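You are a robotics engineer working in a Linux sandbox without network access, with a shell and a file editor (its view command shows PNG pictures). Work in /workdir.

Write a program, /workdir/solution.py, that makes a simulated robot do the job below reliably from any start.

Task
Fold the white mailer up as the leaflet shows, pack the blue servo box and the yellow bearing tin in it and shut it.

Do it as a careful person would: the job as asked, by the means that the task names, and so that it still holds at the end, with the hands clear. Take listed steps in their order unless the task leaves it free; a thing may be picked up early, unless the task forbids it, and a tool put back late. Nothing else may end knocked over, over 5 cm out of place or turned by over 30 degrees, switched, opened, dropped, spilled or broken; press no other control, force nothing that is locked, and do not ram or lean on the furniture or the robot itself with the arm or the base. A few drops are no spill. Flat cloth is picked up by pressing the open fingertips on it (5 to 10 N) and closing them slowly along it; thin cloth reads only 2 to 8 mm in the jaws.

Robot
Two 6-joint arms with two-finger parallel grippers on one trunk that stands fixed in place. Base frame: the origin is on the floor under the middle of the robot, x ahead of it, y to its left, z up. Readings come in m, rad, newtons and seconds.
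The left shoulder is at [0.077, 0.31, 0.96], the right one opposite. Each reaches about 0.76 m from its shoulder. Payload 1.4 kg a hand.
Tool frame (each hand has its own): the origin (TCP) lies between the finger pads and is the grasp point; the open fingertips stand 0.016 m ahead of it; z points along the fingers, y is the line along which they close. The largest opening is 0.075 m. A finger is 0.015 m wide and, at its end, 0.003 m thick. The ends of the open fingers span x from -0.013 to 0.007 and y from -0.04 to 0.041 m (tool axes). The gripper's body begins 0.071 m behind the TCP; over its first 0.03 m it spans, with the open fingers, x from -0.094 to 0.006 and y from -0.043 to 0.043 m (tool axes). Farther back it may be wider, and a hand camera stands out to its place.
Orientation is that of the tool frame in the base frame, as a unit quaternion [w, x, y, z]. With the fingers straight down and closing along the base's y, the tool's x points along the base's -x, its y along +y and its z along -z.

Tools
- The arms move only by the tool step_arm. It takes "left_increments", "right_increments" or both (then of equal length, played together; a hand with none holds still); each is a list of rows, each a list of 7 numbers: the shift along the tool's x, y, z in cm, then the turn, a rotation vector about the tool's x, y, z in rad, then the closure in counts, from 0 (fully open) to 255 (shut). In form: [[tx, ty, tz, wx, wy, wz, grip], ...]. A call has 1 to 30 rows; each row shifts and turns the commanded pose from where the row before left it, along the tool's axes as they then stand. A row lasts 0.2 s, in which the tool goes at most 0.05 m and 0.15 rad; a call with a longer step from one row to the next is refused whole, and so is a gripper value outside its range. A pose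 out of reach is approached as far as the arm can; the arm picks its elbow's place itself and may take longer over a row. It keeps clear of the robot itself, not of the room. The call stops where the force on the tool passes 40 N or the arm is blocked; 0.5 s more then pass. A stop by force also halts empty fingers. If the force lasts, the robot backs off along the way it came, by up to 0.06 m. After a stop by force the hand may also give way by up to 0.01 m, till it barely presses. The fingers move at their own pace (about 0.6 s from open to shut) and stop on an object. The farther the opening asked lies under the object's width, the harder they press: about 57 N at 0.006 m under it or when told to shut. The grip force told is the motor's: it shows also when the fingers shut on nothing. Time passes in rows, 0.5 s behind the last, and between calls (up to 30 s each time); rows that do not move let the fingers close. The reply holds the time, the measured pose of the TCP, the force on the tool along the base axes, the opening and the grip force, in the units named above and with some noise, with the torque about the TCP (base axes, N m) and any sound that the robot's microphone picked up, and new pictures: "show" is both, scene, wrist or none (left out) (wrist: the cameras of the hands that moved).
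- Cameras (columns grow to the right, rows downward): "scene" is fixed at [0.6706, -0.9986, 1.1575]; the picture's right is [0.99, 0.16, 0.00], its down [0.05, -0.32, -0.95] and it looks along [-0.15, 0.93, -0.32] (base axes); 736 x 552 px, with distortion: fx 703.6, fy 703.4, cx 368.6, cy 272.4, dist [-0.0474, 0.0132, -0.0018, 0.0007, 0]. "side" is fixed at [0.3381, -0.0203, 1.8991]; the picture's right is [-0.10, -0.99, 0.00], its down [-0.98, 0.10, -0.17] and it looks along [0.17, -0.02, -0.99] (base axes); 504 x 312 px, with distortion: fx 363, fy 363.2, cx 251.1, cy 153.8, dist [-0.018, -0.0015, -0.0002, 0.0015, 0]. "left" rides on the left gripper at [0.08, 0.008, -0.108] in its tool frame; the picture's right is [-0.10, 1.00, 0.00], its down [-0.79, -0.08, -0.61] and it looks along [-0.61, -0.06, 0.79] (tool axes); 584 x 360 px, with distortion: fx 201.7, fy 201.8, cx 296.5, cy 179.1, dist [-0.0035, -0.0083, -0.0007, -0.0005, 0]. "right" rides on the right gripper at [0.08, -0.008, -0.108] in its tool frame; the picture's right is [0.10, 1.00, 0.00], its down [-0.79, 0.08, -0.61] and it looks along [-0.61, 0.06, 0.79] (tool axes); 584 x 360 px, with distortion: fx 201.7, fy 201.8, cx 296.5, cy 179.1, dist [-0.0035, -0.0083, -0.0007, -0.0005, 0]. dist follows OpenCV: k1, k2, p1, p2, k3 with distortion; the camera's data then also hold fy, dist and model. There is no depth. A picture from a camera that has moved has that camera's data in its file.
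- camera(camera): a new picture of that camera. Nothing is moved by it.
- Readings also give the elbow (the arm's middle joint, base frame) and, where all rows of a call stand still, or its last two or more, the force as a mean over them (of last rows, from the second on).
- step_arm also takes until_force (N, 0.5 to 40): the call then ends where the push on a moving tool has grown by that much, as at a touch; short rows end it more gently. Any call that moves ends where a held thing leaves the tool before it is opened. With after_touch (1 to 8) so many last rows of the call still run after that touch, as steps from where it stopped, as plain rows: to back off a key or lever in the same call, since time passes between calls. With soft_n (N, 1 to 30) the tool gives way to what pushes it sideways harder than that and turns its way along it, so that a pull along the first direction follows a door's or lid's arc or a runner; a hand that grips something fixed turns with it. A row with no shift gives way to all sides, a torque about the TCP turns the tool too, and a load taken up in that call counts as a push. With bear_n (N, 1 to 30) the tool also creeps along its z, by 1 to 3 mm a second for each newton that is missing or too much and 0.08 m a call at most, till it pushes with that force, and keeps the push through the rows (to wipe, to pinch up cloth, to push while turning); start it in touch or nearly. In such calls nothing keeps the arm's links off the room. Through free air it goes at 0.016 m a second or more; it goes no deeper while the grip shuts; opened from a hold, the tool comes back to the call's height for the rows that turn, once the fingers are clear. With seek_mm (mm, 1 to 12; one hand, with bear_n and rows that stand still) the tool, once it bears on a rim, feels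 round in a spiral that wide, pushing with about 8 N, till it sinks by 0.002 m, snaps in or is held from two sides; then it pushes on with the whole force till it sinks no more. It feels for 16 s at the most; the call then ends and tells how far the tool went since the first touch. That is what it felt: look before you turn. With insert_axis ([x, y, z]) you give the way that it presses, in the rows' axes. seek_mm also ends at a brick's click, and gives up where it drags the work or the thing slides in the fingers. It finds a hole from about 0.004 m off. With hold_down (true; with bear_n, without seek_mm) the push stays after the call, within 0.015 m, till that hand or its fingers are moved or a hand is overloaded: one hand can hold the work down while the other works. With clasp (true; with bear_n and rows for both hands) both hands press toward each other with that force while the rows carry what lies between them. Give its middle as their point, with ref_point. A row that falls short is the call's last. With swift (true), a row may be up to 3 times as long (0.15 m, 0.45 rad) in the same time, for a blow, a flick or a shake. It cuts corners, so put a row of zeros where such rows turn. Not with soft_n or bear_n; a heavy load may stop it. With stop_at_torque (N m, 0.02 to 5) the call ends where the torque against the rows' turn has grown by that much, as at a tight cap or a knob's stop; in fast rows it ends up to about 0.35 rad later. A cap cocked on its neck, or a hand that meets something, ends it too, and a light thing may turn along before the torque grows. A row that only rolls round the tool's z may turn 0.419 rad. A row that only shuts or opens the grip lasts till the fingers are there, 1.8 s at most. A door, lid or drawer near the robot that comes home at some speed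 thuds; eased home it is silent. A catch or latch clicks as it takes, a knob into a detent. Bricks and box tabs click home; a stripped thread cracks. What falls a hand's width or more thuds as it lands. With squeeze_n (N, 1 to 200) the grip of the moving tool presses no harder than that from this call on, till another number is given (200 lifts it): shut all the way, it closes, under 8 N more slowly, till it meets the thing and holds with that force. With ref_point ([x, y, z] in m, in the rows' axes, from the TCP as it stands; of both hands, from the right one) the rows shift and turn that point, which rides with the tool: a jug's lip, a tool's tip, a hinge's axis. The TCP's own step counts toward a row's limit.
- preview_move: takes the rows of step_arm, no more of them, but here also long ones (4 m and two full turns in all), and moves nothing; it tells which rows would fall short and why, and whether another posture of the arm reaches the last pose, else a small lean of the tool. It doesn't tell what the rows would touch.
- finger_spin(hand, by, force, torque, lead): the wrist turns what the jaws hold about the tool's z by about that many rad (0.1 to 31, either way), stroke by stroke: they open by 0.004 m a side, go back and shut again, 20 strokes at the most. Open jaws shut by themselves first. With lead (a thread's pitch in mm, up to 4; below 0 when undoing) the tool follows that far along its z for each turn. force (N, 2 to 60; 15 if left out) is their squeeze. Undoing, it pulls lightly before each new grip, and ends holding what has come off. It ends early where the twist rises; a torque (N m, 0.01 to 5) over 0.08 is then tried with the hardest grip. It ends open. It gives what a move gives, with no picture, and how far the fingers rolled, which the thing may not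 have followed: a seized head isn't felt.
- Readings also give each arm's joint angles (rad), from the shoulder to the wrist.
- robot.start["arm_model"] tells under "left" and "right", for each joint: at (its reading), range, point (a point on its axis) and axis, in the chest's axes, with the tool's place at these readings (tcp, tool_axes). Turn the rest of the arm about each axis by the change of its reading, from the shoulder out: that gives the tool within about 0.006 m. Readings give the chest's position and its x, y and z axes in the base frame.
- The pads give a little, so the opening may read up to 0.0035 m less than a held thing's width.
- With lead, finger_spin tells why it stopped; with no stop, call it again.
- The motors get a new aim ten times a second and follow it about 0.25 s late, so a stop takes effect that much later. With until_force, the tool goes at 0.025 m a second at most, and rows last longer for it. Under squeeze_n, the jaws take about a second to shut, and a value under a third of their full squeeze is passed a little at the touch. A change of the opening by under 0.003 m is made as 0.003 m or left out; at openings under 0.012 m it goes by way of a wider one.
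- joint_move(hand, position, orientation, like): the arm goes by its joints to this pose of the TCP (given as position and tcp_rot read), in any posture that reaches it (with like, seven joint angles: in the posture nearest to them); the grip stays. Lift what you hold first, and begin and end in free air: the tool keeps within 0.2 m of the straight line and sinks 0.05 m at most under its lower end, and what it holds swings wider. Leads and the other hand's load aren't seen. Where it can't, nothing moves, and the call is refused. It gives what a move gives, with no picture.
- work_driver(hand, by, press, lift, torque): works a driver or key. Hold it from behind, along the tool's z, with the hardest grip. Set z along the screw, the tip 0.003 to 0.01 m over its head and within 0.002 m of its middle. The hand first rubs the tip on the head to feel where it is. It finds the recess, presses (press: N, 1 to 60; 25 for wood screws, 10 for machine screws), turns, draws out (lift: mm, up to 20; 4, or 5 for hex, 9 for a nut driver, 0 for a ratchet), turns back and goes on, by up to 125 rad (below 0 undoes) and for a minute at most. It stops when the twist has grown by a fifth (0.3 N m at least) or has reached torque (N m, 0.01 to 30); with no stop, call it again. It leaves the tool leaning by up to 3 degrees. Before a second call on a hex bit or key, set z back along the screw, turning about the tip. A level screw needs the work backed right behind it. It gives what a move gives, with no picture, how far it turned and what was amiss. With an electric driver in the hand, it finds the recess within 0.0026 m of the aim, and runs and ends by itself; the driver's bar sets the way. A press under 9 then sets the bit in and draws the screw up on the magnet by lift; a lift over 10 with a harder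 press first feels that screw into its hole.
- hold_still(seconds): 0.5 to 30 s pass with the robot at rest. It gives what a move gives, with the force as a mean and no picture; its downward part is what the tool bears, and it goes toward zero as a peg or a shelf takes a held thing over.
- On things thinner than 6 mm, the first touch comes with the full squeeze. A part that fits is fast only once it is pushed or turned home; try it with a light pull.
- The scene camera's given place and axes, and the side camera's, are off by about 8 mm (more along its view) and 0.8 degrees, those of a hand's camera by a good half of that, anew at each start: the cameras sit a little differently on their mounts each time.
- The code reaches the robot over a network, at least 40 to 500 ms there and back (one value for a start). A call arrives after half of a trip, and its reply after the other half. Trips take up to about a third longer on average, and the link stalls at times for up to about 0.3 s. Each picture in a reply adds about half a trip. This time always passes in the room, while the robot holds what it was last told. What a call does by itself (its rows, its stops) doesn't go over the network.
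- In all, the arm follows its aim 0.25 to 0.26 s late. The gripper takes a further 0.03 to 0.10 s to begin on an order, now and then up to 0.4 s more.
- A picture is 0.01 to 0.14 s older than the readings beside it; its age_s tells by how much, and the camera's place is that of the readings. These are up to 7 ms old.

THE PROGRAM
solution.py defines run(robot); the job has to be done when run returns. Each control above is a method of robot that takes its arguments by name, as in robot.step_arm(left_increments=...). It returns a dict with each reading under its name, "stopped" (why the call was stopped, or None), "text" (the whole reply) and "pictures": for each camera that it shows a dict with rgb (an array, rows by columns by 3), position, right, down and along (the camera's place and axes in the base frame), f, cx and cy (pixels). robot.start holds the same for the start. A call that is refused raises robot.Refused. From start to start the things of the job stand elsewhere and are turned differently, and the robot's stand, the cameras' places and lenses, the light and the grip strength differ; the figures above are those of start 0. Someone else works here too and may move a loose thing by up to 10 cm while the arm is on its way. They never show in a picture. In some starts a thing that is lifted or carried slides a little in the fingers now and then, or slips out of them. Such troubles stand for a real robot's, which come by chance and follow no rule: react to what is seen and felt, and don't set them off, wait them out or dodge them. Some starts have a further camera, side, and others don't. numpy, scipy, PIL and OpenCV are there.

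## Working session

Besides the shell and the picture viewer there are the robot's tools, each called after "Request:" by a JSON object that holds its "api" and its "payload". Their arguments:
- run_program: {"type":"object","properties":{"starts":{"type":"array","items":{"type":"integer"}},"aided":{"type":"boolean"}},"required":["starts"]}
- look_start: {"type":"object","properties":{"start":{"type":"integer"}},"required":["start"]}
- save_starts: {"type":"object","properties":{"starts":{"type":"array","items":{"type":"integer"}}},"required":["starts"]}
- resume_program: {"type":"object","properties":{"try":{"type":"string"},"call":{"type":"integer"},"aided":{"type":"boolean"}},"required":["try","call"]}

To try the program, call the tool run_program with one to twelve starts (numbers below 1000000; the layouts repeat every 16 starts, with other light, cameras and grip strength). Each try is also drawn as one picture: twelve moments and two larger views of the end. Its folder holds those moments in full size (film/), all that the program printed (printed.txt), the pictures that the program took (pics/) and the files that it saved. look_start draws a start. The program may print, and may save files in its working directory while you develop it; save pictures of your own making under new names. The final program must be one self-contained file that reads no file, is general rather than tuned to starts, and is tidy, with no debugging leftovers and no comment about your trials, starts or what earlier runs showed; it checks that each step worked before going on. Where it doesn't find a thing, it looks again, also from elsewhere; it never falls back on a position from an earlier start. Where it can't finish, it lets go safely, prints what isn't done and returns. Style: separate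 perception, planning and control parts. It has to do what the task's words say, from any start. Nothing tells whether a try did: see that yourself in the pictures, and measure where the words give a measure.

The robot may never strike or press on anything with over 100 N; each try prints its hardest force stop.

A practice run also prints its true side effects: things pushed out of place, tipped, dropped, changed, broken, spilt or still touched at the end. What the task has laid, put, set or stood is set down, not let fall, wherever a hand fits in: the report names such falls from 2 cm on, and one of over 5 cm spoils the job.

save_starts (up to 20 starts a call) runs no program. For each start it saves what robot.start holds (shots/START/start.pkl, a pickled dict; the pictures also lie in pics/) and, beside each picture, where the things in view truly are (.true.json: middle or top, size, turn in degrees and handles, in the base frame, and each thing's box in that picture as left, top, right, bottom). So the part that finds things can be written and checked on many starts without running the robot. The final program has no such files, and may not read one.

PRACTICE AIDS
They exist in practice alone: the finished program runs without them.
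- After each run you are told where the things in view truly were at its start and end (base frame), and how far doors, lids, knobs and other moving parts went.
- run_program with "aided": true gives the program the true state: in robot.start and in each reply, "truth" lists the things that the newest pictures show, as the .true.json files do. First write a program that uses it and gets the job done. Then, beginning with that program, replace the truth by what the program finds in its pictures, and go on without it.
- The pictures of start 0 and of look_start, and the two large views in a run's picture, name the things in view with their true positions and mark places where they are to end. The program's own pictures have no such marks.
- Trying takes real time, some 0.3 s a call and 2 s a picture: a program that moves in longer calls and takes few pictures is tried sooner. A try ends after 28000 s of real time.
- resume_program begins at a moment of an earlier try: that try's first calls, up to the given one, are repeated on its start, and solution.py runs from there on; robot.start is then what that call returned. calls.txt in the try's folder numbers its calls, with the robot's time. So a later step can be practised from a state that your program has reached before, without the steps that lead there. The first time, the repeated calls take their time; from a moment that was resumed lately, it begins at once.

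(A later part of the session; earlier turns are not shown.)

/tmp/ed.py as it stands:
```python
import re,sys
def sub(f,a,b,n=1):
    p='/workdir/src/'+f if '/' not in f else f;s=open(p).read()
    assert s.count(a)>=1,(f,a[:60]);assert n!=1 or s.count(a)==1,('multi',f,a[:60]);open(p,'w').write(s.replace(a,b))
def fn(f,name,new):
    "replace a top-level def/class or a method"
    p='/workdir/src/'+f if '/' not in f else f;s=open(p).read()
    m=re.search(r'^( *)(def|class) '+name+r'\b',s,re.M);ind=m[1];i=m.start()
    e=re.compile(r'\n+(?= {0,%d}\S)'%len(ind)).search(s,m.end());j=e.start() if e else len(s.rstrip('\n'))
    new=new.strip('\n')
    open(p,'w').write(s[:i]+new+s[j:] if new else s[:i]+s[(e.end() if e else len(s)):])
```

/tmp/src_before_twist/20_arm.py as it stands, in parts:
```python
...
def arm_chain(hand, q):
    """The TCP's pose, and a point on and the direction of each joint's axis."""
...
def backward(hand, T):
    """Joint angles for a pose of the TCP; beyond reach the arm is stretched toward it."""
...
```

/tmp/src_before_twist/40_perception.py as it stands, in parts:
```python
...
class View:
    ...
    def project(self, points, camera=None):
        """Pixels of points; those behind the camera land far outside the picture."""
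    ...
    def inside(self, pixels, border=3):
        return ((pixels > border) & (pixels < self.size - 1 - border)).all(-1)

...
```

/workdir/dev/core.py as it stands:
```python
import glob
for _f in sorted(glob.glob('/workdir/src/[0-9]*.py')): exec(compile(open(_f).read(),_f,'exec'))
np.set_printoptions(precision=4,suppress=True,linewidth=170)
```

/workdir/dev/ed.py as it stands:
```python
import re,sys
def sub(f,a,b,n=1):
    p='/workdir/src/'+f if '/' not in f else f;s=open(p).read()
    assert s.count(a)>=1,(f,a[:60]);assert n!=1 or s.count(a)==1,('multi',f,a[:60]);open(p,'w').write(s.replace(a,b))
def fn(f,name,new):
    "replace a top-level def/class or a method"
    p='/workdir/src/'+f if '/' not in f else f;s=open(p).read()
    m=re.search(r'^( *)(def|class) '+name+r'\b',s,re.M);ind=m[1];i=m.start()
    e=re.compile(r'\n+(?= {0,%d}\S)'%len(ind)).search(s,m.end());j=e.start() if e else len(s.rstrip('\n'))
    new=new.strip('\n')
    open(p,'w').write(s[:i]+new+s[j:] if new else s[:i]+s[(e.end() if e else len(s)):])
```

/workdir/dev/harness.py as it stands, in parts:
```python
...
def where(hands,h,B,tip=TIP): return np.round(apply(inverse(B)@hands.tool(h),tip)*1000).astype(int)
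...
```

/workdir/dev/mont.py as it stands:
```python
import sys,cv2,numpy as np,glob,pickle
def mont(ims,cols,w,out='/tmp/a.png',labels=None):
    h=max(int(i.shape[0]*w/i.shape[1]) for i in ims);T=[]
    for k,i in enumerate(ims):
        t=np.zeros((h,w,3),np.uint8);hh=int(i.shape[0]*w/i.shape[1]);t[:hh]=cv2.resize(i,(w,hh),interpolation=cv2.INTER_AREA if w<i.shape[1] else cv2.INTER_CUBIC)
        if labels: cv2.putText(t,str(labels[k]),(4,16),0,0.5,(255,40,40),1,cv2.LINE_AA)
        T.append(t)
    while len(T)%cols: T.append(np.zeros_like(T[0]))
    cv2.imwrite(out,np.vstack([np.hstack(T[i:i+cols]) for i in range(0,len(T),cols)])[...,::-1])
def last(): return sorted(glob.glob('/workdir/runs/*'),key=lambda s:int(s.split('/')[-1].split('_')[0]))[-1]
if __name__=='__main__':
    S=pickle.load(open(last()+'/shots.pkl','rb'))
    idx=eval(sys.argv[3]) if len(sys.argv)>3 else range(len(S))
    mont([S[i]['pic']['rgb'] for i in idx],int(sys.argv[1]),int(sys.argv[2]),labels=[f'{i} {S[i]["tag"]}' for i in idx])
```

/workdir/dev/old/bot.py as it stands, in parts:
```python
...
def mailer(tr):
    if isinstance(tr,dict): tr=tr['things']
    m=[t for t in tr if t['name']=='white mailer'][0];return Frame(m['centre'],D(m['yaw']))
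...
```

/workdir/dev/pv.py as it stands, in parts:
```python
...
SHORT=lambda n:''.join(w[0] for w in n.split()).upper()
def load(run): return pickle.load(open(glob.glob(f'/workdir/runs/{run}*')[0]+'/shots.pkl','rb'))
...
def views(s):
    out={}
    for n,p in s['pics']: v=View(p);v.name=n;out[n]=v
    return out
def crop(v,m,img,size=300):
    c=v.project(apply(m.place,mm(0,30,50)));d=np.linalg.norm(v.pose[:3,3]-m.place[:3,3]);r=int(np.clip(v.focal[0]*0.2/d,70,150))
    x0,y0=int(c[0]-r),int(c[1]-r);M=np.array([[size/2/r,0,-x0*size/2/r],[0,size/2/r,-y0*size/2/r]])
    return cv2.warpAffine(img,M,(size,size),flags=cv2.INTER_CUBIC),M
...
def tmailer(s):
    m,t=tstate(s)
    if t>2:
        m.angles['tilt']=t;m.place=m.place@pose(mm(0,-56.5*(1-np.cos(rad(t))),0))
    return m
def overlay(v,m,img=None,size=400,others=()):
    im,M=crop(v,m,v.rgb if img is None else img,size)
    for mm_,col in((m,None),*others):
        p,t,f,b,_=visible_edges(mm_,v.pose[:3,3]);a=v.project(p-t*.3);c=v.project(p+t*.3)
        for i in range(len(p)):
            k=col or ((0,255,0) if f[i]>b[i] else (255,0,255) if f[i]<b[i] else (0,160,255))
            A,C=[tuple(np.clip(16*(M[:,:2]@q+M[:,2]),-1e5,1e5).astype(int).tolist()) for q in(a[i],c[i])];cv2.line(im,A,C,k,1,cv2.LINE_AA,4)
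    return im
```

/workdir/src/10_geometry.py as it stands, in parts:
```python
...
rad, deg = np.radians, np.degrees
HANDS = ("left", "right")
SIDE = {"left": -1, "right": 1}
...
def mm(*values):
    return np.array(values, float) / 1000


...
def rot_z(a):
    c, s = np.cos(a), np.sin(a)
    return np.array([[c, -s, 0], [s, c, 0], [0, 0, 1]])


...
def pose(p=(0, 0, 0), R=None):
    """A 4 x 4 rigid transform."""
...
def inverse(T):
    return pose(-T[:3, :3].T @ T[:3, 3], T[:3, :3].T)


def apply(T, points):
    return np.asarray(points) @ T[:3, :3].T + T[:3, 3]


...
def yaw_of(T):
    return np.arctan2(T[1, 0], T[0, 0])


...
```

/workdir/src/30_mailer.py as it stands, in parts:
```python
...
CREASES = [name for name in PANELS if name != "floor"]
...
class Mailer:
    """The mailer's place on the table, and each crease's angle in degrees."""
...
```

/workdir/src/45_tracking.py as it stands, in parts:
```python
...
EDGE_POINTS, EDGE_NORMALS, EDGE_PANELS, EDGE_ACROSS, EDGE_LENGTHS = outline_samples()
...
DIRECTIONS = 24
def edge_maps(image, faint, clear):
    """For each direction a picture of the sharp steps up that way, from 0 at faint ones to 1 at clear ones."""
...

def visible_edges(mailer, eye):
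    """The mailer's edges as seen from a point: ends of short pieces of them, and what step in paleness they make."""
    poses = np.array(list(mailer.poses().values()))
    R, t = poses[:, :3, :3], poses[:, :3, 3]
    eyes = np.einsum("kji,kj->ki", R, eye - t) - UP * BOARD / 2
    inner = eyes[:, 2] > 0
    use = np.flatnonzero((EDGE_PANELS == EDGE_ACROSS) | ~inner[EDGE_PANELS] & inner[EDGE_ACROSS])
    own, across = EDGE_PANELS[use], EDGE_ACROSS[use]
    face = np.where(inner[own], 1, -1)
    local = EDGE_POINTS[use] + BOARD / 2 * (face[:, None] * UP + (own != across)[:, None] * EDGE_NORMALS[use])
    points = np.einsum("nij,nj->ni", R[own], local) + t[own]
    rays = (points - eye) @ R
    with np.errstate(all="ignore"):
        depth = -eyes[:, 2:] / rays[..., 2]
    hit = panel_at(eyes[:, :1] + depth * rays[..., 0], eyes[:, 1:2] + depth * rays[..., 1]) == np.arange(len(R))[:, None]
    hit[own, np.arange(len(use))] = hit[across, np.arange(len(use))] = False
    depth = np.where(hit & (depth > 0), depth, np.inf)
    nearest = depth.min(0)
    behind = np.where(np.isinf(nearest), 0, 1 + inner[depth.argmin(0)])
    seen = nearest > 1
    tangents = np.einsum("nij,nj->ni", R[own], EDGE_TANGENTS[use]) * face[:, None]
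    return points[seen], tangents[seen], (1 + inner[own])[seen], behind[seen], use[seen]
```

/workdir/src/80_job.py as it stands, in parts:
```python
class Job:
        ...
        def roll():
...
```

View /tmp/a.png

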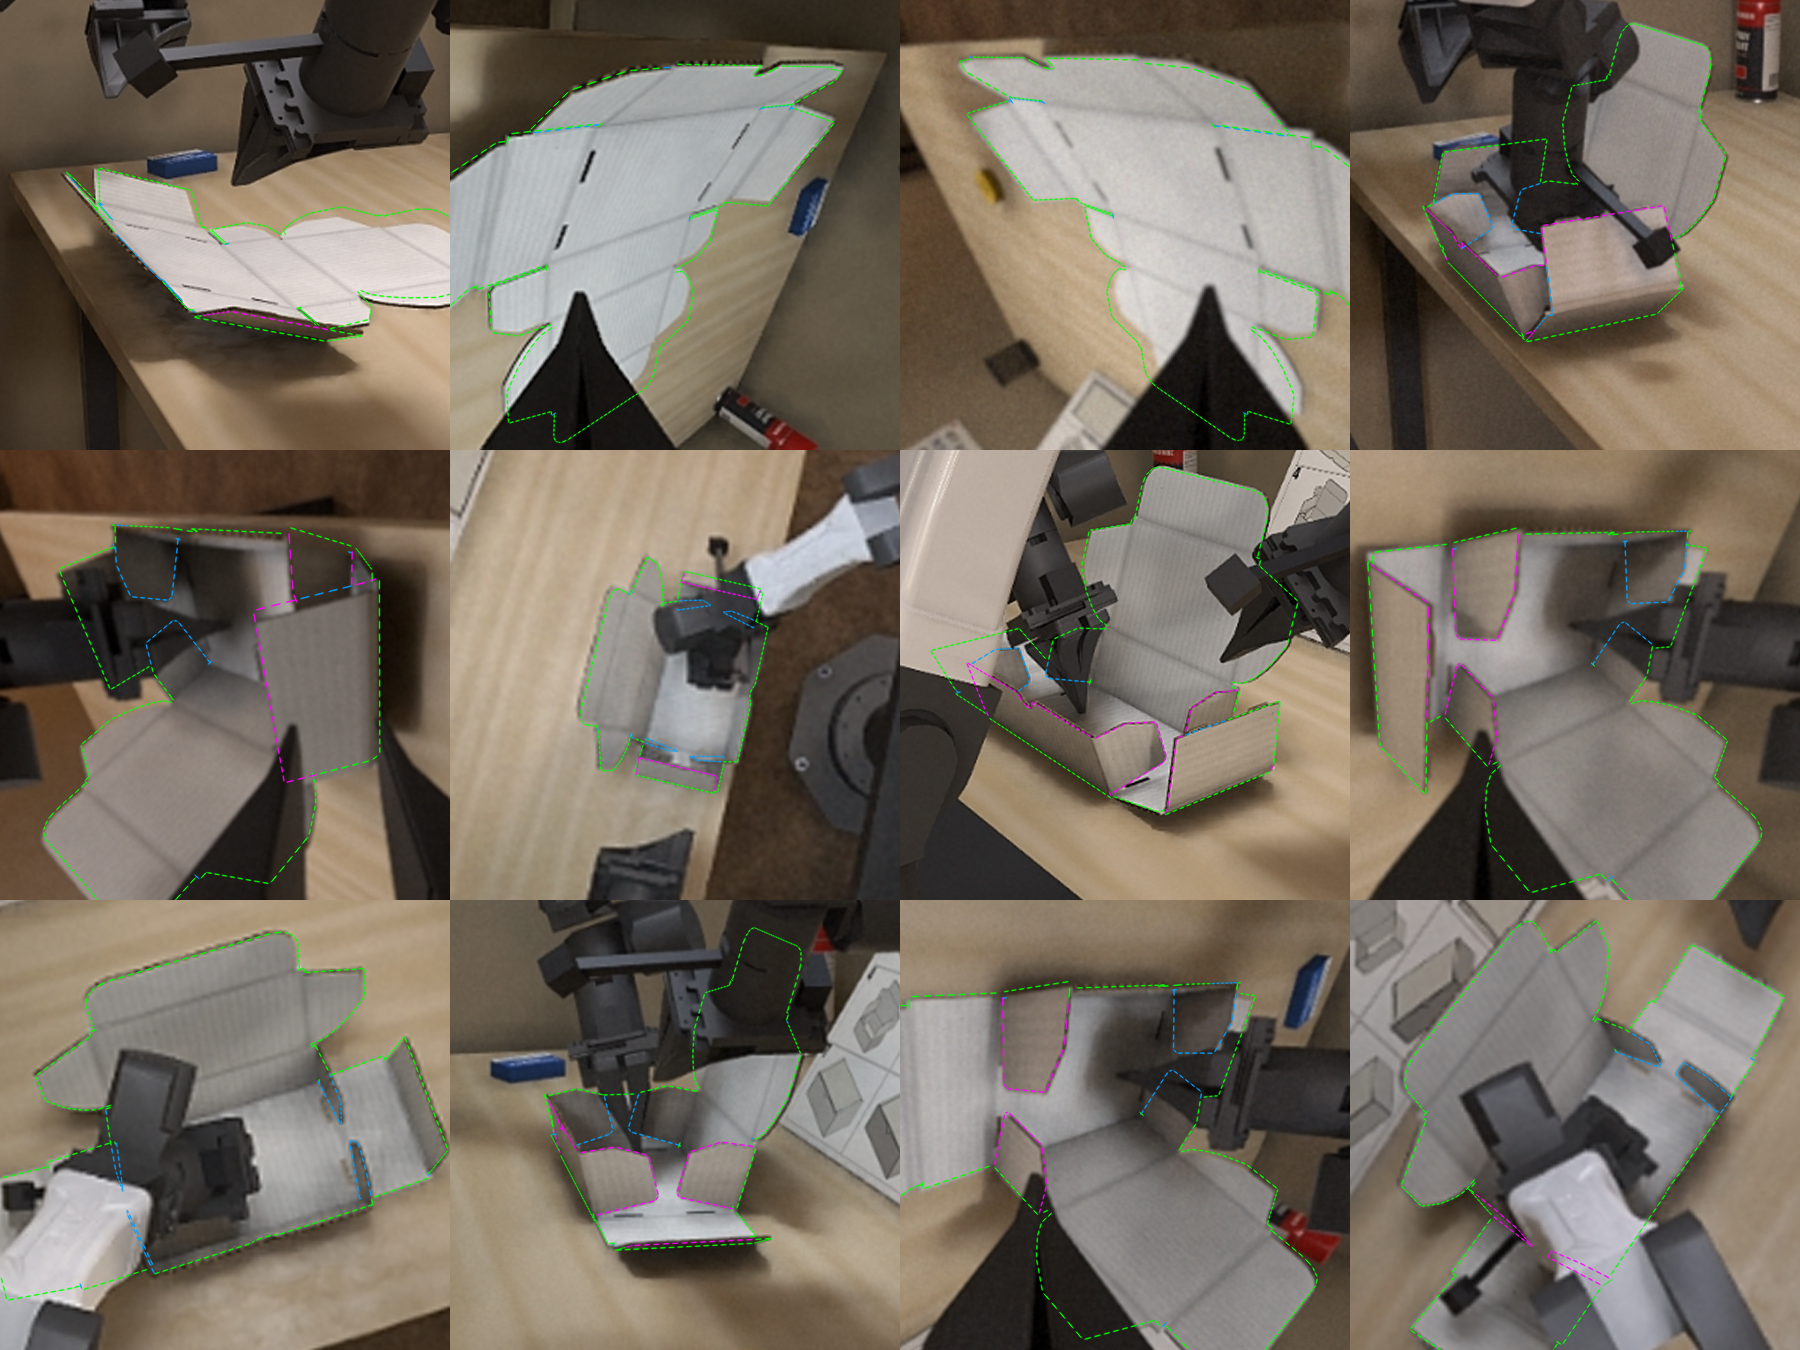

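```bash
cd /workdir; cat >> src/45_tracking.py <<'E'


def block(xs, ys, zs):
    return np.array([mm(x, y, z) for x in xs for y in ys for z in zs])


def arm_parts(hand, tool, opening):
    """The corners of the convex parts of an arm: the dark ones of its hand, and its pale links."""
    finger = np.vstack([block((-6, 6), (0, 4), [16]), block((-26, 6), (0, 9), [-9]), block((-94, 6), (0, 25), [-55])])
    dark = [(finger + [0, opening / 2, 0]) * [1, side, 1] for side in (1, -1)]
    dark += [block((-94, 8), (-48, 48), (-54, -84)), block((-74, -14), (-30, 30), (-84, -200)),
             block((-15, 72), (-10, 10), (-106, -122)), block((72, 105), (-20, 20), (-96, -129))]
    _, joints, _ = arm_chain(hand, backward(hand, tool))
    links = [np.vstack([joints[k] + block(*[(-30, 30)] * 3) for k in ends]) for ends in ((1, 2), (2, 3), (3, 4))]
    return [apply(tool, part) for part in dark] + [links[2]], links[:2]


def covered(view, parts, margin):
    """Where in a picture convex parts lie, with a margin in pixels."""
    mask = np.zeros(view.grey.shape, np.uint8)
    for part in parts:
        if (apply(inverse(view.pose), part)[:, 2] > 0.01).all():
            cv2.fillConvexPoly(mask, cv2.convexHull(np.round(view.project(part)).astype(np.int32)), 1)
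    return cv2.dilate(mask, np.ones((2 * margin + 1,) * 2, np.uint8))


def hidden_by(view, arms):
    """Where the arms, or the things to be packed, hide the mailer."""
    dark, pale = (sum(parts, []) for parts in zip(*arms))
    hand = covered(view, dark, 8) & (view.grey < 0.55 * np.percentile(view.grey, 85))
    hand = cv2.morphologyEx(hand, cv2.MORPH_OPEN, np.ones((3, 3), np.uint8))
    vivid = abs(view.paleness - np.median(view.paleness) - 0.05) > 0.65
    return cv2.dilate(hand | vivid, np.ones((5, 5), np.uint8)) | covered(view, pale, 2) | covered(view, dark, 0)
E
cd dev; cat >> pv.py <<'E'
def sarms(s): return [arm_parts(h,s['tools'][h],s['widths'][h]) for h in HANDS]
RUNS='101_start0 101_start12 101_start3 101_start5 101_start8 102_start16 102_start18 102_start19 102_start21 102_start23 102_start28 103_start19 103_start20 103_start22 103_start23 103_start25 103_start28 108_start22 108_start23 108_start25 108_start26 108_start27 108_start28'.split()
E
cat > t1.py <<'E'
from pv import *
ims=[]
for run,i in(('108_start26',13),('102_start16',28),('108_start22',26),('108_start23',22)):
    s=load(run)[i];m=tmailer(s)
    for n,v in list(views(s).items())[:3]:
        e=edge_maps(v.paleness,.006,.02).max(2);b=edge_maps(v.blue,.015,.06).max(2);h=hidden_by(v,sarms(s))
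        im=np.dstack([e*255,b*255,h*150]).astype(np.uint8)
        ims.append(crop(v,m,im,450)[0])
mont(ims,4,450)
E
python3 t1.py
```

```text
(no output)
```

View /tmp/a.png

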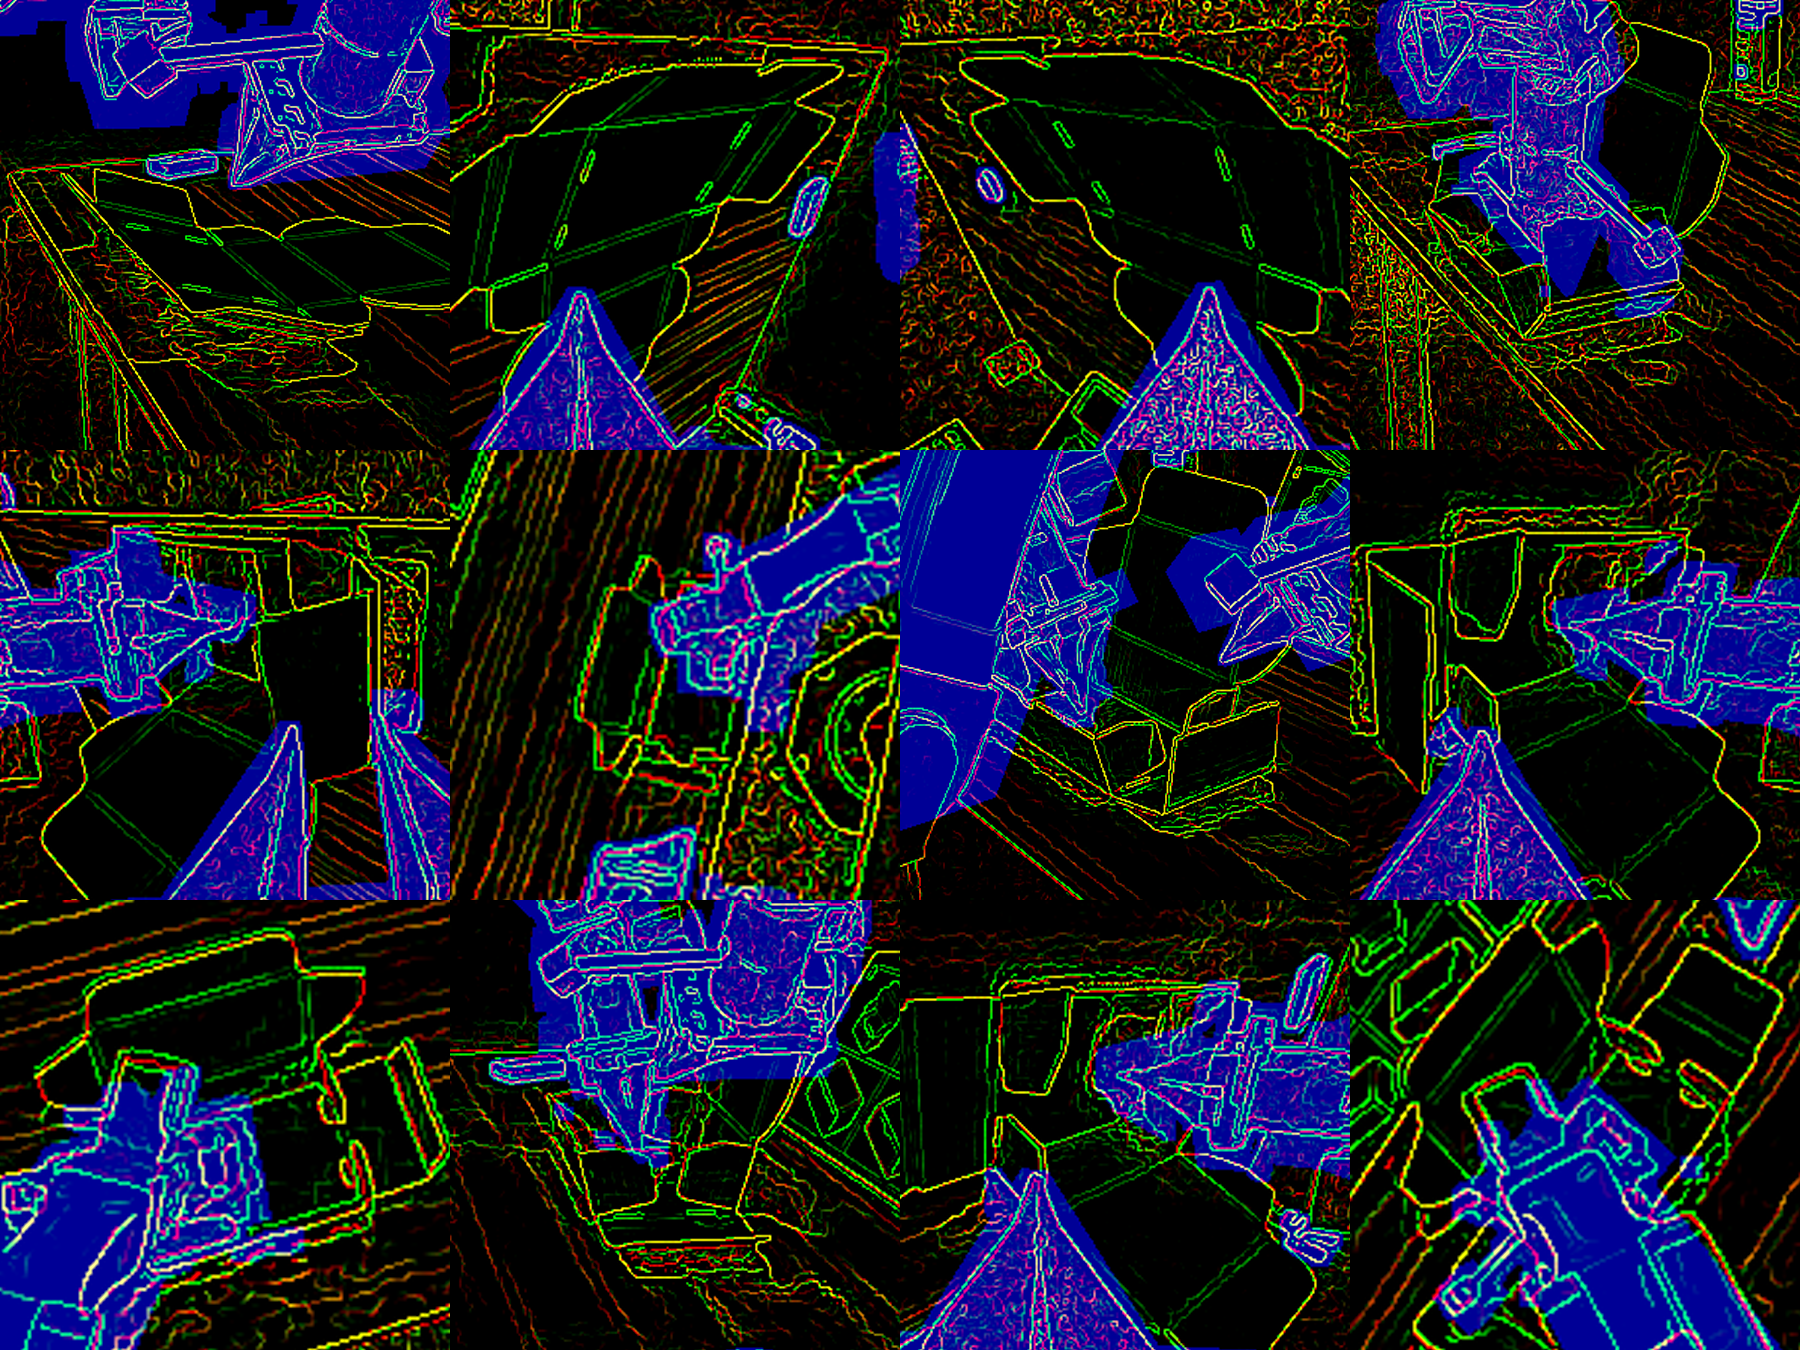

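```bash
cd /workdir/dev; python3 - <<'E'
from ed import *
sub('45_tracking.py','''    _, joints, _ = arm_chain(hand, backward(hand, tool))
    links = [np.vstack([joints[k] + block(*[(-30, 30)] * 3) for k in ends]) for ends in ((1, 2), (2, 3), (3, 4))]
    return [apply(tool, part) for part in dark] + [links[2]], links[:2]
''','''    _, (_, shoulder, elbow, wrist, centre, _), axes = arm_chain(hand, backward(hand, tool))
    links = [np.vstack([end + block(*[(-28, 28)] * 3) for end in ends]) for ends in (
        (shoulder, elbow), (elbow, wrist), (wrist, centre), (centre, centre - 0.075 * SIDE[hand] * axes[4]))]
    return [apply(tool, part) for part in dark] + links[2:], links[:2]
''')
E
cat > t2.py <<'E'
from pv import *
rng=np.random.default_rng(0);X=[];Y=[];T=[];Wt=[]
def blur(m,s): return cv2.GaussianBlur(m,(0,0),s)
for run in RUNS[4::2]:
    S=[s for s in load(run) if s['kind']=='look']
    for s in S[1::3]:
        m=tmailer(s);arms=sarms(s)
        for n,v in views(s).items():
            hid=hidden_by(v,arms);F=[]
            for e in(edge_maps(v.paleness,.005,.025),edge_maps(v.blue,.012,.07)):
                F.append(np.minimum(blur(e,1.5)*3.76,1)-blur(e,6)*3.76)
            p,t,f,b,u=visible_edges(m,v.pose[:3,3]);a=v.project(p);d=v.project(p+t*.5)-v.project(p-t*.5)
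            k=np.round(np.arctan2(-d[:,0],d[:,1])/(2*np.pi)*24).astype(int)%24;L=np.linalg.norm(d,axis=1)
            def feat(a):
                ok=v.inside(a);i=np.clip(np.round(a).astype(int),0,v.size-1);ok&=hid[i[:,1],i[:,0]]==0
                return np.stack([G[i[:,1],i[:,0],(k+o)%24] for G in F for o in(0,12)],1),ok
            best=max(((dx,dy) for dx in np.arange(-3,3.1) for dy in np.arange(-3,3.1)),key=lambda o:(lambda x,ok:(x[:,0]*ok*(b==0)).sum())(*feat(a+o)))
            for y,o in [(1,best)]+[(0,np.array([d[:,1],-d[:,0]]).T/(L[:,None]+1e-6)*rng.uniform(4,20,(len(L),1))*sg) for sg in(1,-1)]:
                x,ok=feat(a+o);X.append(x[ok]);Y.append(np.full(ok.sum(),y));T.append(np.c_[f,b,EDGE_PANELS[u]!=EDGE_ACROSS[u],np.full(len(f),['scene','side','left','right'].index(n))][ok]);Wt.append(L[ok]*(1 if y else .5))
X,Y,T,Wt=map(np.concatenate,(X,Y,T,Wt));np.savez('/tmp/st.npz',X=X,Y=Y,T=T,W=Wt)
from scipy.optimize import minimize
for key in sorted({tuple(t) for t in T[:,:3].tolist()}):
    i=(T[:,:3]==key).all(1);x=np.c_[X[i],np.ones(i.sum())];y=Y[i]*2-1;w=Wt[i]/Wt[i].sum()
    r=minimize(lambda c:(w*np.logaddexp(0,-y*(x@c))).sum(),np.zeros(5))
    print(key,i.sum(),'pos',X[i][y>0].mean(0).round(2),'neg',X[i][y<0].mean(0).round(2),'w',r.x.round(1),round(r.fun,2))
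E
time python3 t2.py
```

```text
(1, 0, 0) 7011 pos [0.16 0.05 0.12 0.12] neg [-0.01 -0.01 -0.01 -0.01] w [ 7.8  2.2  4.4  8.9 -0.9] 0.41
(1, 0, 1) 20974 pos [ 0.37 -0.    0.28  0.03] neg [-0.03  0.   -0.03 -0.01] w [ 8.   3.4  4.1  4.1 -1.3] 0.33
(1, 1, 0) 4275 pos [0.13 0.19 0.23 0.13] neg [-0.01 -0.02 -0.02 -0.01] w [ 7.8  4.7  9.   6.2 -1.3] 0.3
(1, 1, 1) 780 pos [ 0.01 -0.04  0.3   0.1 ] neg [-0.01  0.   -0.03 -0.02] w [ -6.  -24.3  16.6  13.7  -2.2] 0.22
(1, 2, 0) 20580 pos [0.07 0.17 0.13 0.17] neg [-0.01 -0.02 -0.01 -0.01] w [ 4.8  5.3  6.7  4.9 -0.9] 0.39
(1, 2, 1) 4159 pos [0.13 0.02 0.17 0.1 ] neg [-0.01 -0.01 -0.02 -0.01] w [ 2.8 -1.4  6.8  5.1 -0.6] 0.49
(2, 0, 0) 147137 pos [ 0.39 -0.01  0.4   0.03] neg [-0.03 -0.   -0.03 -0.01] w [ 6.2 -2.8  9.3  5.5 -1.4] 0.27
(2, 1, 0) 127 pos [0.24 0.04 0.16 0.03] neg [-0.01 -0.01 -0.02  0.02] w [12.2  4.1 -3.3  1.4 -1.3] 0.34
(2, 2, 0) 12689 pos [0.05 0.04 0.08 0.12] neg [-0.01 -0.01 -0.01 -0.02] w [ 1.  -0.   6.5  9.4 -0.5] 0.51
real	3m41.347s
user	3m31.370s
sys	0m11.709s
```

```bash
cd /workdir; cat >> src/45_tracking.py <<'E'


class Evidence:
    """How well the pictures bear out a state of the mailer."""

    def __init__(self, views, arms):
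        self.views, self.maps = views, []
        for view in views:
            bright = edge_maps(view.blue, 0.012, 0.07)
            edges = 0.6 * edge_maps(view.paleness, 0.005, 0.025) + 0.6 * bright + 0.4 * np.roll(bright, DIRECTIONS // 2, 2)
            shown = np.pad(hidden_by(view, arms)[2:-2, 2:-2] == 0, 2)[..., None]
            edges *= shown
            usual = cv2.blur(edges, (19, 19))
            fine, coarse = cv2.GaussianBlur(edges, (7, 7), 1.4), cv2.blur(cv2.blur(edges, (5, 5)), (7, 7))
            self.maps.append([(shown * (np.minimum(gain * (near - usual), 0.9) - 0.14)).astype(np.float16)
                              for near, gain in ((fine, 3.7), (coarse, 8))])

    def along_edges(self, mailer, coarse=False, shifts=np.zeros((1, 3)), every=1):
        """For each shift of the mailer the evidence along its edges; and their length in pixels."""
        total, length = 0, 0
        poses = np.array(list(mailer.poses().values()))
        for view, maps in zip(self.views, self.maps):
            points, tangents, on_card = (v[::every] for v in visible_edges(poses, view.pose[:3, 3]))
            ends = view.project(np.stack([points - tangents / 2, points + tangents / 2]))
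            du, dv = (ends[1] - ends[0]).T
            k = np.round(np.arctan2(-du, dv) * DIRECTIONS / (2 * np.pi)).astype(int) % DIRECTIONS
            pixels = view.project(points + shifts[:, None]) if shifts.any() else ends.mean(0)[None]
            u, v = np.moveaxis(np.clip(pixels + 0.5, 0, view.size - 1).astype(int), -1, 0)
            ahead, reverse = (maps[coarse][v, u, (k + turn) % DIRECTIONS].astype(np.float32) for turn in (0, DIRECTIONS // 2))
            weights = np.minimum(np.hypot(du, dv), 6)
            total = total + np.where(on_card, 0.5 * (ahead + reverse), ahead) @ weights
            length += (ahead[0] != 0) @ weights
        return total, length


RANGES = {"tilt": (0, 85), "front wall": (0, 135), "back wall": (0, 140), "lid": (-15, 95), "tuck flap": (-10, 110),
          "front ear": (-50, 130), "back ear": (-50, 130), "lid wing": (-20, 175),
          "outer wall": (-2, 105), "wall top": (-3, 100), "inner wall": (-3, 110)}
LOW, HIGH = np.array([RANGES[name.replace("left ", "").replace("right ", "")] for name in Mailer(None).angles], float).T
PAIRED = [{"back wall": 1, "tilt": 1}, {"back wall": 1, "lid": -1}, {"lid": 1, "tuck flap": -1},
          *[{f"{hand} {a}": 1, f"{hand} {b}": -1} for hand in HANDS
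            for a, b in (("outer wall", "wall top"), ("wall top", "inner wall"))]]
MOVES = np.array([[move.get(name, 0) for name in Mailer(None).angles]
                  for move in [*({name: 1} for name in ["tilt", *CREASES]), *PAIRED]], float)


def best_place(evidence, mailer, coarse, shift, turn, count):
    """The mailer at the best place on a grid of shifts (m) and turns (degrees) round its own."""
    steps = np.linspace(-1, 1, count)
    shifts = np.array([(x, y, 0) for x in shift * steps for y in shift * steps])
    best = (-np.inf, None)
    for angle in turn * steps[::2]:
        turned = Mailer(mailer.place @ pose(R=rot_z(rad(angle))), mailer.angles)
        scores = evidence.along_edges(turned, coarse, shifts, 1 + coarse)[0]
        if scores.max() > best[0]:
            best = (scores.max(), pose(shifts[scores.argmax()]) @ turned.place)
    return Mailer(best[1], mailer.angles)


def fit_mailer(evidence, guess, loose):
    """The state near a guess that the pictures bear out best, and its score. The loose creases may be far off."""
    names, start = list(guess.angles), np.array(list(guess.angles.values()))
    spread = np.array([40 if name in loose else 6 for name in names])

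    def score(angles, coarse):
        doubt = 5 * np.log1p(((angles - start) / spread)**2).sum()
        return evidence.along_edges(Mailer(mailer.place, dict(zip(names, angles))), coarse)[0][0] - doubt

    mailer, angles = guess, start
    for coarse, shift, turn, count, offsets in ((True, 0.04, 12, 21, np.arange(-120, 121, 6.0)), (True, 0.008, 3, 9, np.arange(-18, 19, 3.0)),
                                                (False, 0.004, 1.5, 9, np.arange(-8, 9, 2.0)), (False, 0.002, 0.8, 9, np.arange(-2, 3, 1.0))):
        mailer = best_place(evidence, mailer, coarse, shift, turn, count)
        for move in MOVES:
            tries = angles + offsets[:, None] * move
            tries = tries[((tries >= np.minimum(LOW, angles)) & (tries <= np.maximum(HIGH, angles))).all(1)]
            angles = max(tries, key=lambda angles: score(angles, coarse))
        mailer = Mailer(mailer.place, dict(zip(names, angles)))
    return mailer, score(angles, False)
E
cd dev; python3 - <<'E'
from ed import *
sub('45_tracking.py','''def visible_edges(mailer, eye):
    """The mailer's edges as seen from a point: ends of short pieces of them, and what step in paleness they make."""
    poses = np.array(list(mailer.poses().values()))
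''','''def visible_edges(poses, eye):
    """Short pieces of the panels' edges as seen from a point: their middles and spans, and whether card lies behind."""
''')
sub('45_tracking.py','''    depth = np.where(hit & (depth > 0), depth, np.inf)
    nearest = depth.min(0)
    behind = np.where(np.isinf(nearest), 0, 1 + inner[depth.argmin(0)])
    seen = nearest > 1
''','''    nearest = np.where(hit & (depth > 0), depth, np.inf).min(0)
    seen = nearest > 1
''')
sub('45_tracking.py','''(1 + inner[own])[seen], behind[seen], use[seen]''','np.isfinite(nearest[seen])')
E
sed -i 's/p,t,f,b,_=visible_edges(mm_,v.pose\[:3,3\])/p,t,b=visible_edges(np.array(list(mm_.poses().values())),v.pose[:3,3])/; s/k=col or .*/k=col or ((0,160,255) if b[i] else (0,255,0))/' pv.py
cat >> pv.py <<'E'
def diff(m,t,lim=7):
    o=inverse(t.place)@m.place
    return f'{o[0,3]*1000:5.1f}{o[1,3]*1000:5.1f}{deg(yaw_of(o)):5.1f} '+' '.join(f'{SHORT(n) if n!="tilt" else n}={t.angles[n]:.0f}>{v:.0f}' for n,v in m.angles.items() if abs(v-t.angles[n])>lim)
E
cat > t3.py <<'E'
from pv import *
import sys,time
cv2.setNumThreads(1)
S=load(sys.argv[1])
for i,s in enumerate(S):
    if s['kind']!='look': continue
    t0=time.time();t=tmailer(s);ev=Evidence(list(views(s).values()),sarms(s));t1=time.time()
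    g=Mailer(*s['prior']);m,sc=fit_mailer(ev,g,[n for n in g.angles if abs(g.angles[n]-t.angles[n])>12])
    a,l=ev.along_edges(m);b,_=ev.along_edges(t)
    print(i,f'{t1-t0:.1f} {time.time()-t1:.1f}s q={a[0]/l:.2f} {a[0]:.0f}/{b[0]:.0f}',diff(m,t),flush=True)
E
timeout 500 python3 t3.py 108_start26 > /tmp/o1 & timeout 500 python3 t3.py 108_start23 >/tmp/o2; wait; cat /tmp/o1 /tmp/o2 | cut -c1-150
```

```text
5 1.1 2.0s q=0.48 1686/1658   0.3  0.4 -0.0 
6 1.0 2.0s q=0.08 230/1428   3.0  6.1 -3.6 L=-0>52 LFE=0>34 LBE=-0>-15
7 0.9 2.0s q=0.48 1593/1593   0.2  0.0  0.1 
8 1.0 2.0s q=0.43 1427/1453   1.0 -0.7 -0.0 ROW=-0>8 RIW=23>0
9 1.0 2.0s q=0.43 1459/1357   0.5 -1.0 -0.0 LWT=3>21 LIW=26>2
10 0.9 2.1s q=0.45 1519/989  -0.9 -1.9  0.6 RWT=0>16 RIW=23>7
11 0.9 2.1s q=0.41 1402/988   0.2 -1.5 -0.0 
12 0.9 2.0s q=0.42 1460/1135   0.2 -0.9  0.8 
13 1.0 2.2s q=0.40 1314/423  -0.5 -0.0  1.0 LWT=2>10 LIW=24>14 RWT=0>9
14 0.7 1.7s q=0.39 782/603  -1.5 -1.1 -0.0 
15 1.0 2.2s q=0.36 1198/840  -1.3 -2.1  0.4 
16 1.0 2.1s q=0.38 1304/700  -0.2 -0.4  0.5 
17 0.8 1.8s q=0.32 660/510   1.0 -0.5  0.2 
18 0.7 1.8s q=0.34 765/629   1.0 -1.0 -0.0 
19 0.8 1.8s q=0.33 654/606   0.0  0.0 -0.0 RWT=1>21 RIW=23>3
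20 0.9 2.0s q=0.29 503/473   1.0  0.5 -0.0 LFE=80>-0
21 0.7 2.0s q=0.34 619/535   0.0 -1.0 -0.0 LFE=80>1
22 0.8 2.0s q=0.28 435/377  -2.5 -0.0  0.4 
23 0.8 1.9s q=0.34 613/518   0.0  0.0  0.7 
24 0.7 1.9s q=0.32 575/459   0.0  0.0  0.7 LWT=47>66 LIW=28>9
25 0.8 2.0s q=0.31 494/454  -2.0 -0.0  0.4 
26 1.0 2.5s q=0.22 726/641  -0.9 -1.1  0.6 LFE=90>81
27 1.2 2.6s q=0.19 658/527  -2.9 -0.5 -0.4 ROW=90>78 RWT=88>96
30 0.9 2.4s q=0.21 686/531  -1.5 -1.0 -0.0 ROW=90>80 RWT=88>98
34 0.9 2.4s q=0.21 680/401  -2.0 -1.1  1.0 ROW=90>80 RWT=88>97
36 0.7 2.0s q=0.22 449/310  -3.6  0.2  0.7 TF=36>70 LLW=2>10 ROW=90>78
37 0.8 2.0s q=0.22 469/314  -3.2  1.3  0.3 TF=36>72 LLW=172>-1 ROW=90>78 RWT=88>97
38 1.0 2.4s q=0.09 311/405  -4.6  0.2  0.2 BW=91>74 L=91>-14 TF=88>50 LIW=96>80 ROW=90>78 RWT=88>99
7 1.1 1.9s q=0.46 1383/1328   0.5  0.9 -0.0 
8 1.0 1.9s q=0.48 1372/1293  -0.1  1.2 -0.5 
9 1.0 2.0s q=0.48 1395/1367   0.0  0.1 -0.1 RIW=22>12
10 1.0 2.0s q=0.44 1331/1292   1.0  0.4  0.0 LOW=-0>8 LIW=24>-1
11 1.0 2.1s q=0.44 1372/992   1.0  1.0 -0.6 RWT=0>13 RIW=22>7
12 1.0 2.2s q=0.34 1036/566  -1.0  0.4 -0.7 FW=23>33 BW=24>16 LFE=0>7 RFE=0>9
13 0.8 1.7s q=0.37 692/324  -1.0  1.0 -0.3 L=6>-2
14 0.9 2.2s q=0.35 1134/673   0.4  1.1 -0.7 
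15 1.0 2.2s q=0.37 1278/566   0.5  0.5 -0.6 BW=125>84
16 1.0 2.1s q=0.37 1268/715   1.2  1.6 -0.1 
17 0.9 2.1s q=0.38 1139/935  -0.2  2.0 -0.6 
18 0.9 2.1s q=0.38 1273/531   1.2  1.7 -0.5 
19 0.7 1.8s q=0.27 499/331   0.0  2.0  0.0 
20 0.7 1.7s q=0.28 527/375   0.0  0.9 -0.8 
21 0.8 1.8s q=0.27 464/496   1.6 -2.4  0.0 FW=76>68 LFE=83>-3
22 0.8 1.8s q=0.33 639/499   1.5  0.6  0.0 
23 1.0 2.1s q=0.31 494/403   1.3  2.6 -0.4 
24 0.8 1.8s q=0.31 559/482   2.9  1.2  0.0 
25 0.8 1.9s q=0.27 435/322  -0.1  1.0  0.0 
26 0.8 2.0s q=0.27 438/373   1.0  0.6  0.0 LWT=1>10
27 0.8 2.1s q=0.29 484/387   0.9  1.6 -0.4 
28 0.8 2.0s q=0.31 424/343  -2.1  1.9 -0.3 
29 1.0 2.5s q=0.15 477/447   1.4  6.2 -1.6 LBE=90>76 LLW=8>17 LOW=90>80
30 1.0 2.3s q=0.17 546/465  -0.2  2.0  0.0 RWT=77>94 RIW=102>92
33 1.0 2.4s q=0.17 546/436   0.9  1.1 -0.3 LIW=97>105 RWT=78>90
37 1.0 2.4s q=0.18 527/388   1.3  1.6  0.0 LIW=97>55
40 1.2 2.4s q=0.18 564/403   0.4  1.5 -0.3 
42 0.7 2.4s q=0.16 340/164  -2.2  2.8 -1.0 LIW=97>105 ROW=90>78 RWT=80>97 RIW=100>89
43 0.8 1.9s q=0.16 319/201  -0.6  2.5 -0.6 LLW=172>-20 RWT=80>96 RIW=99>90
44 1.0 2.5s q=0.05 153/364  -1.0  1.4  0.0 BW=91>64 L=91>4 TF=88>46 LLW=103>146
```

```bash
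cd /workdir/dev; cat > t1.py <<'E'
from pv import *
import sys
ims=[];L={}
for run,i in eval(sys.argv[1]):
    if run not in L: L={run:load(run)}
    s=L[run][i];m=tmailer(s)
    for n,v in list(views(s).items())[:3]: ims.append(overlay(v,m,size=400))
mont(ims,3,400) if len(ims)<7 else mont(ims,6,320)
E
python3 t1.py "[('108_start26',i) for i in (27,36,37,38)]+[('108_start23',i) for i in (42,43)]"
```

```text
(no output)
```

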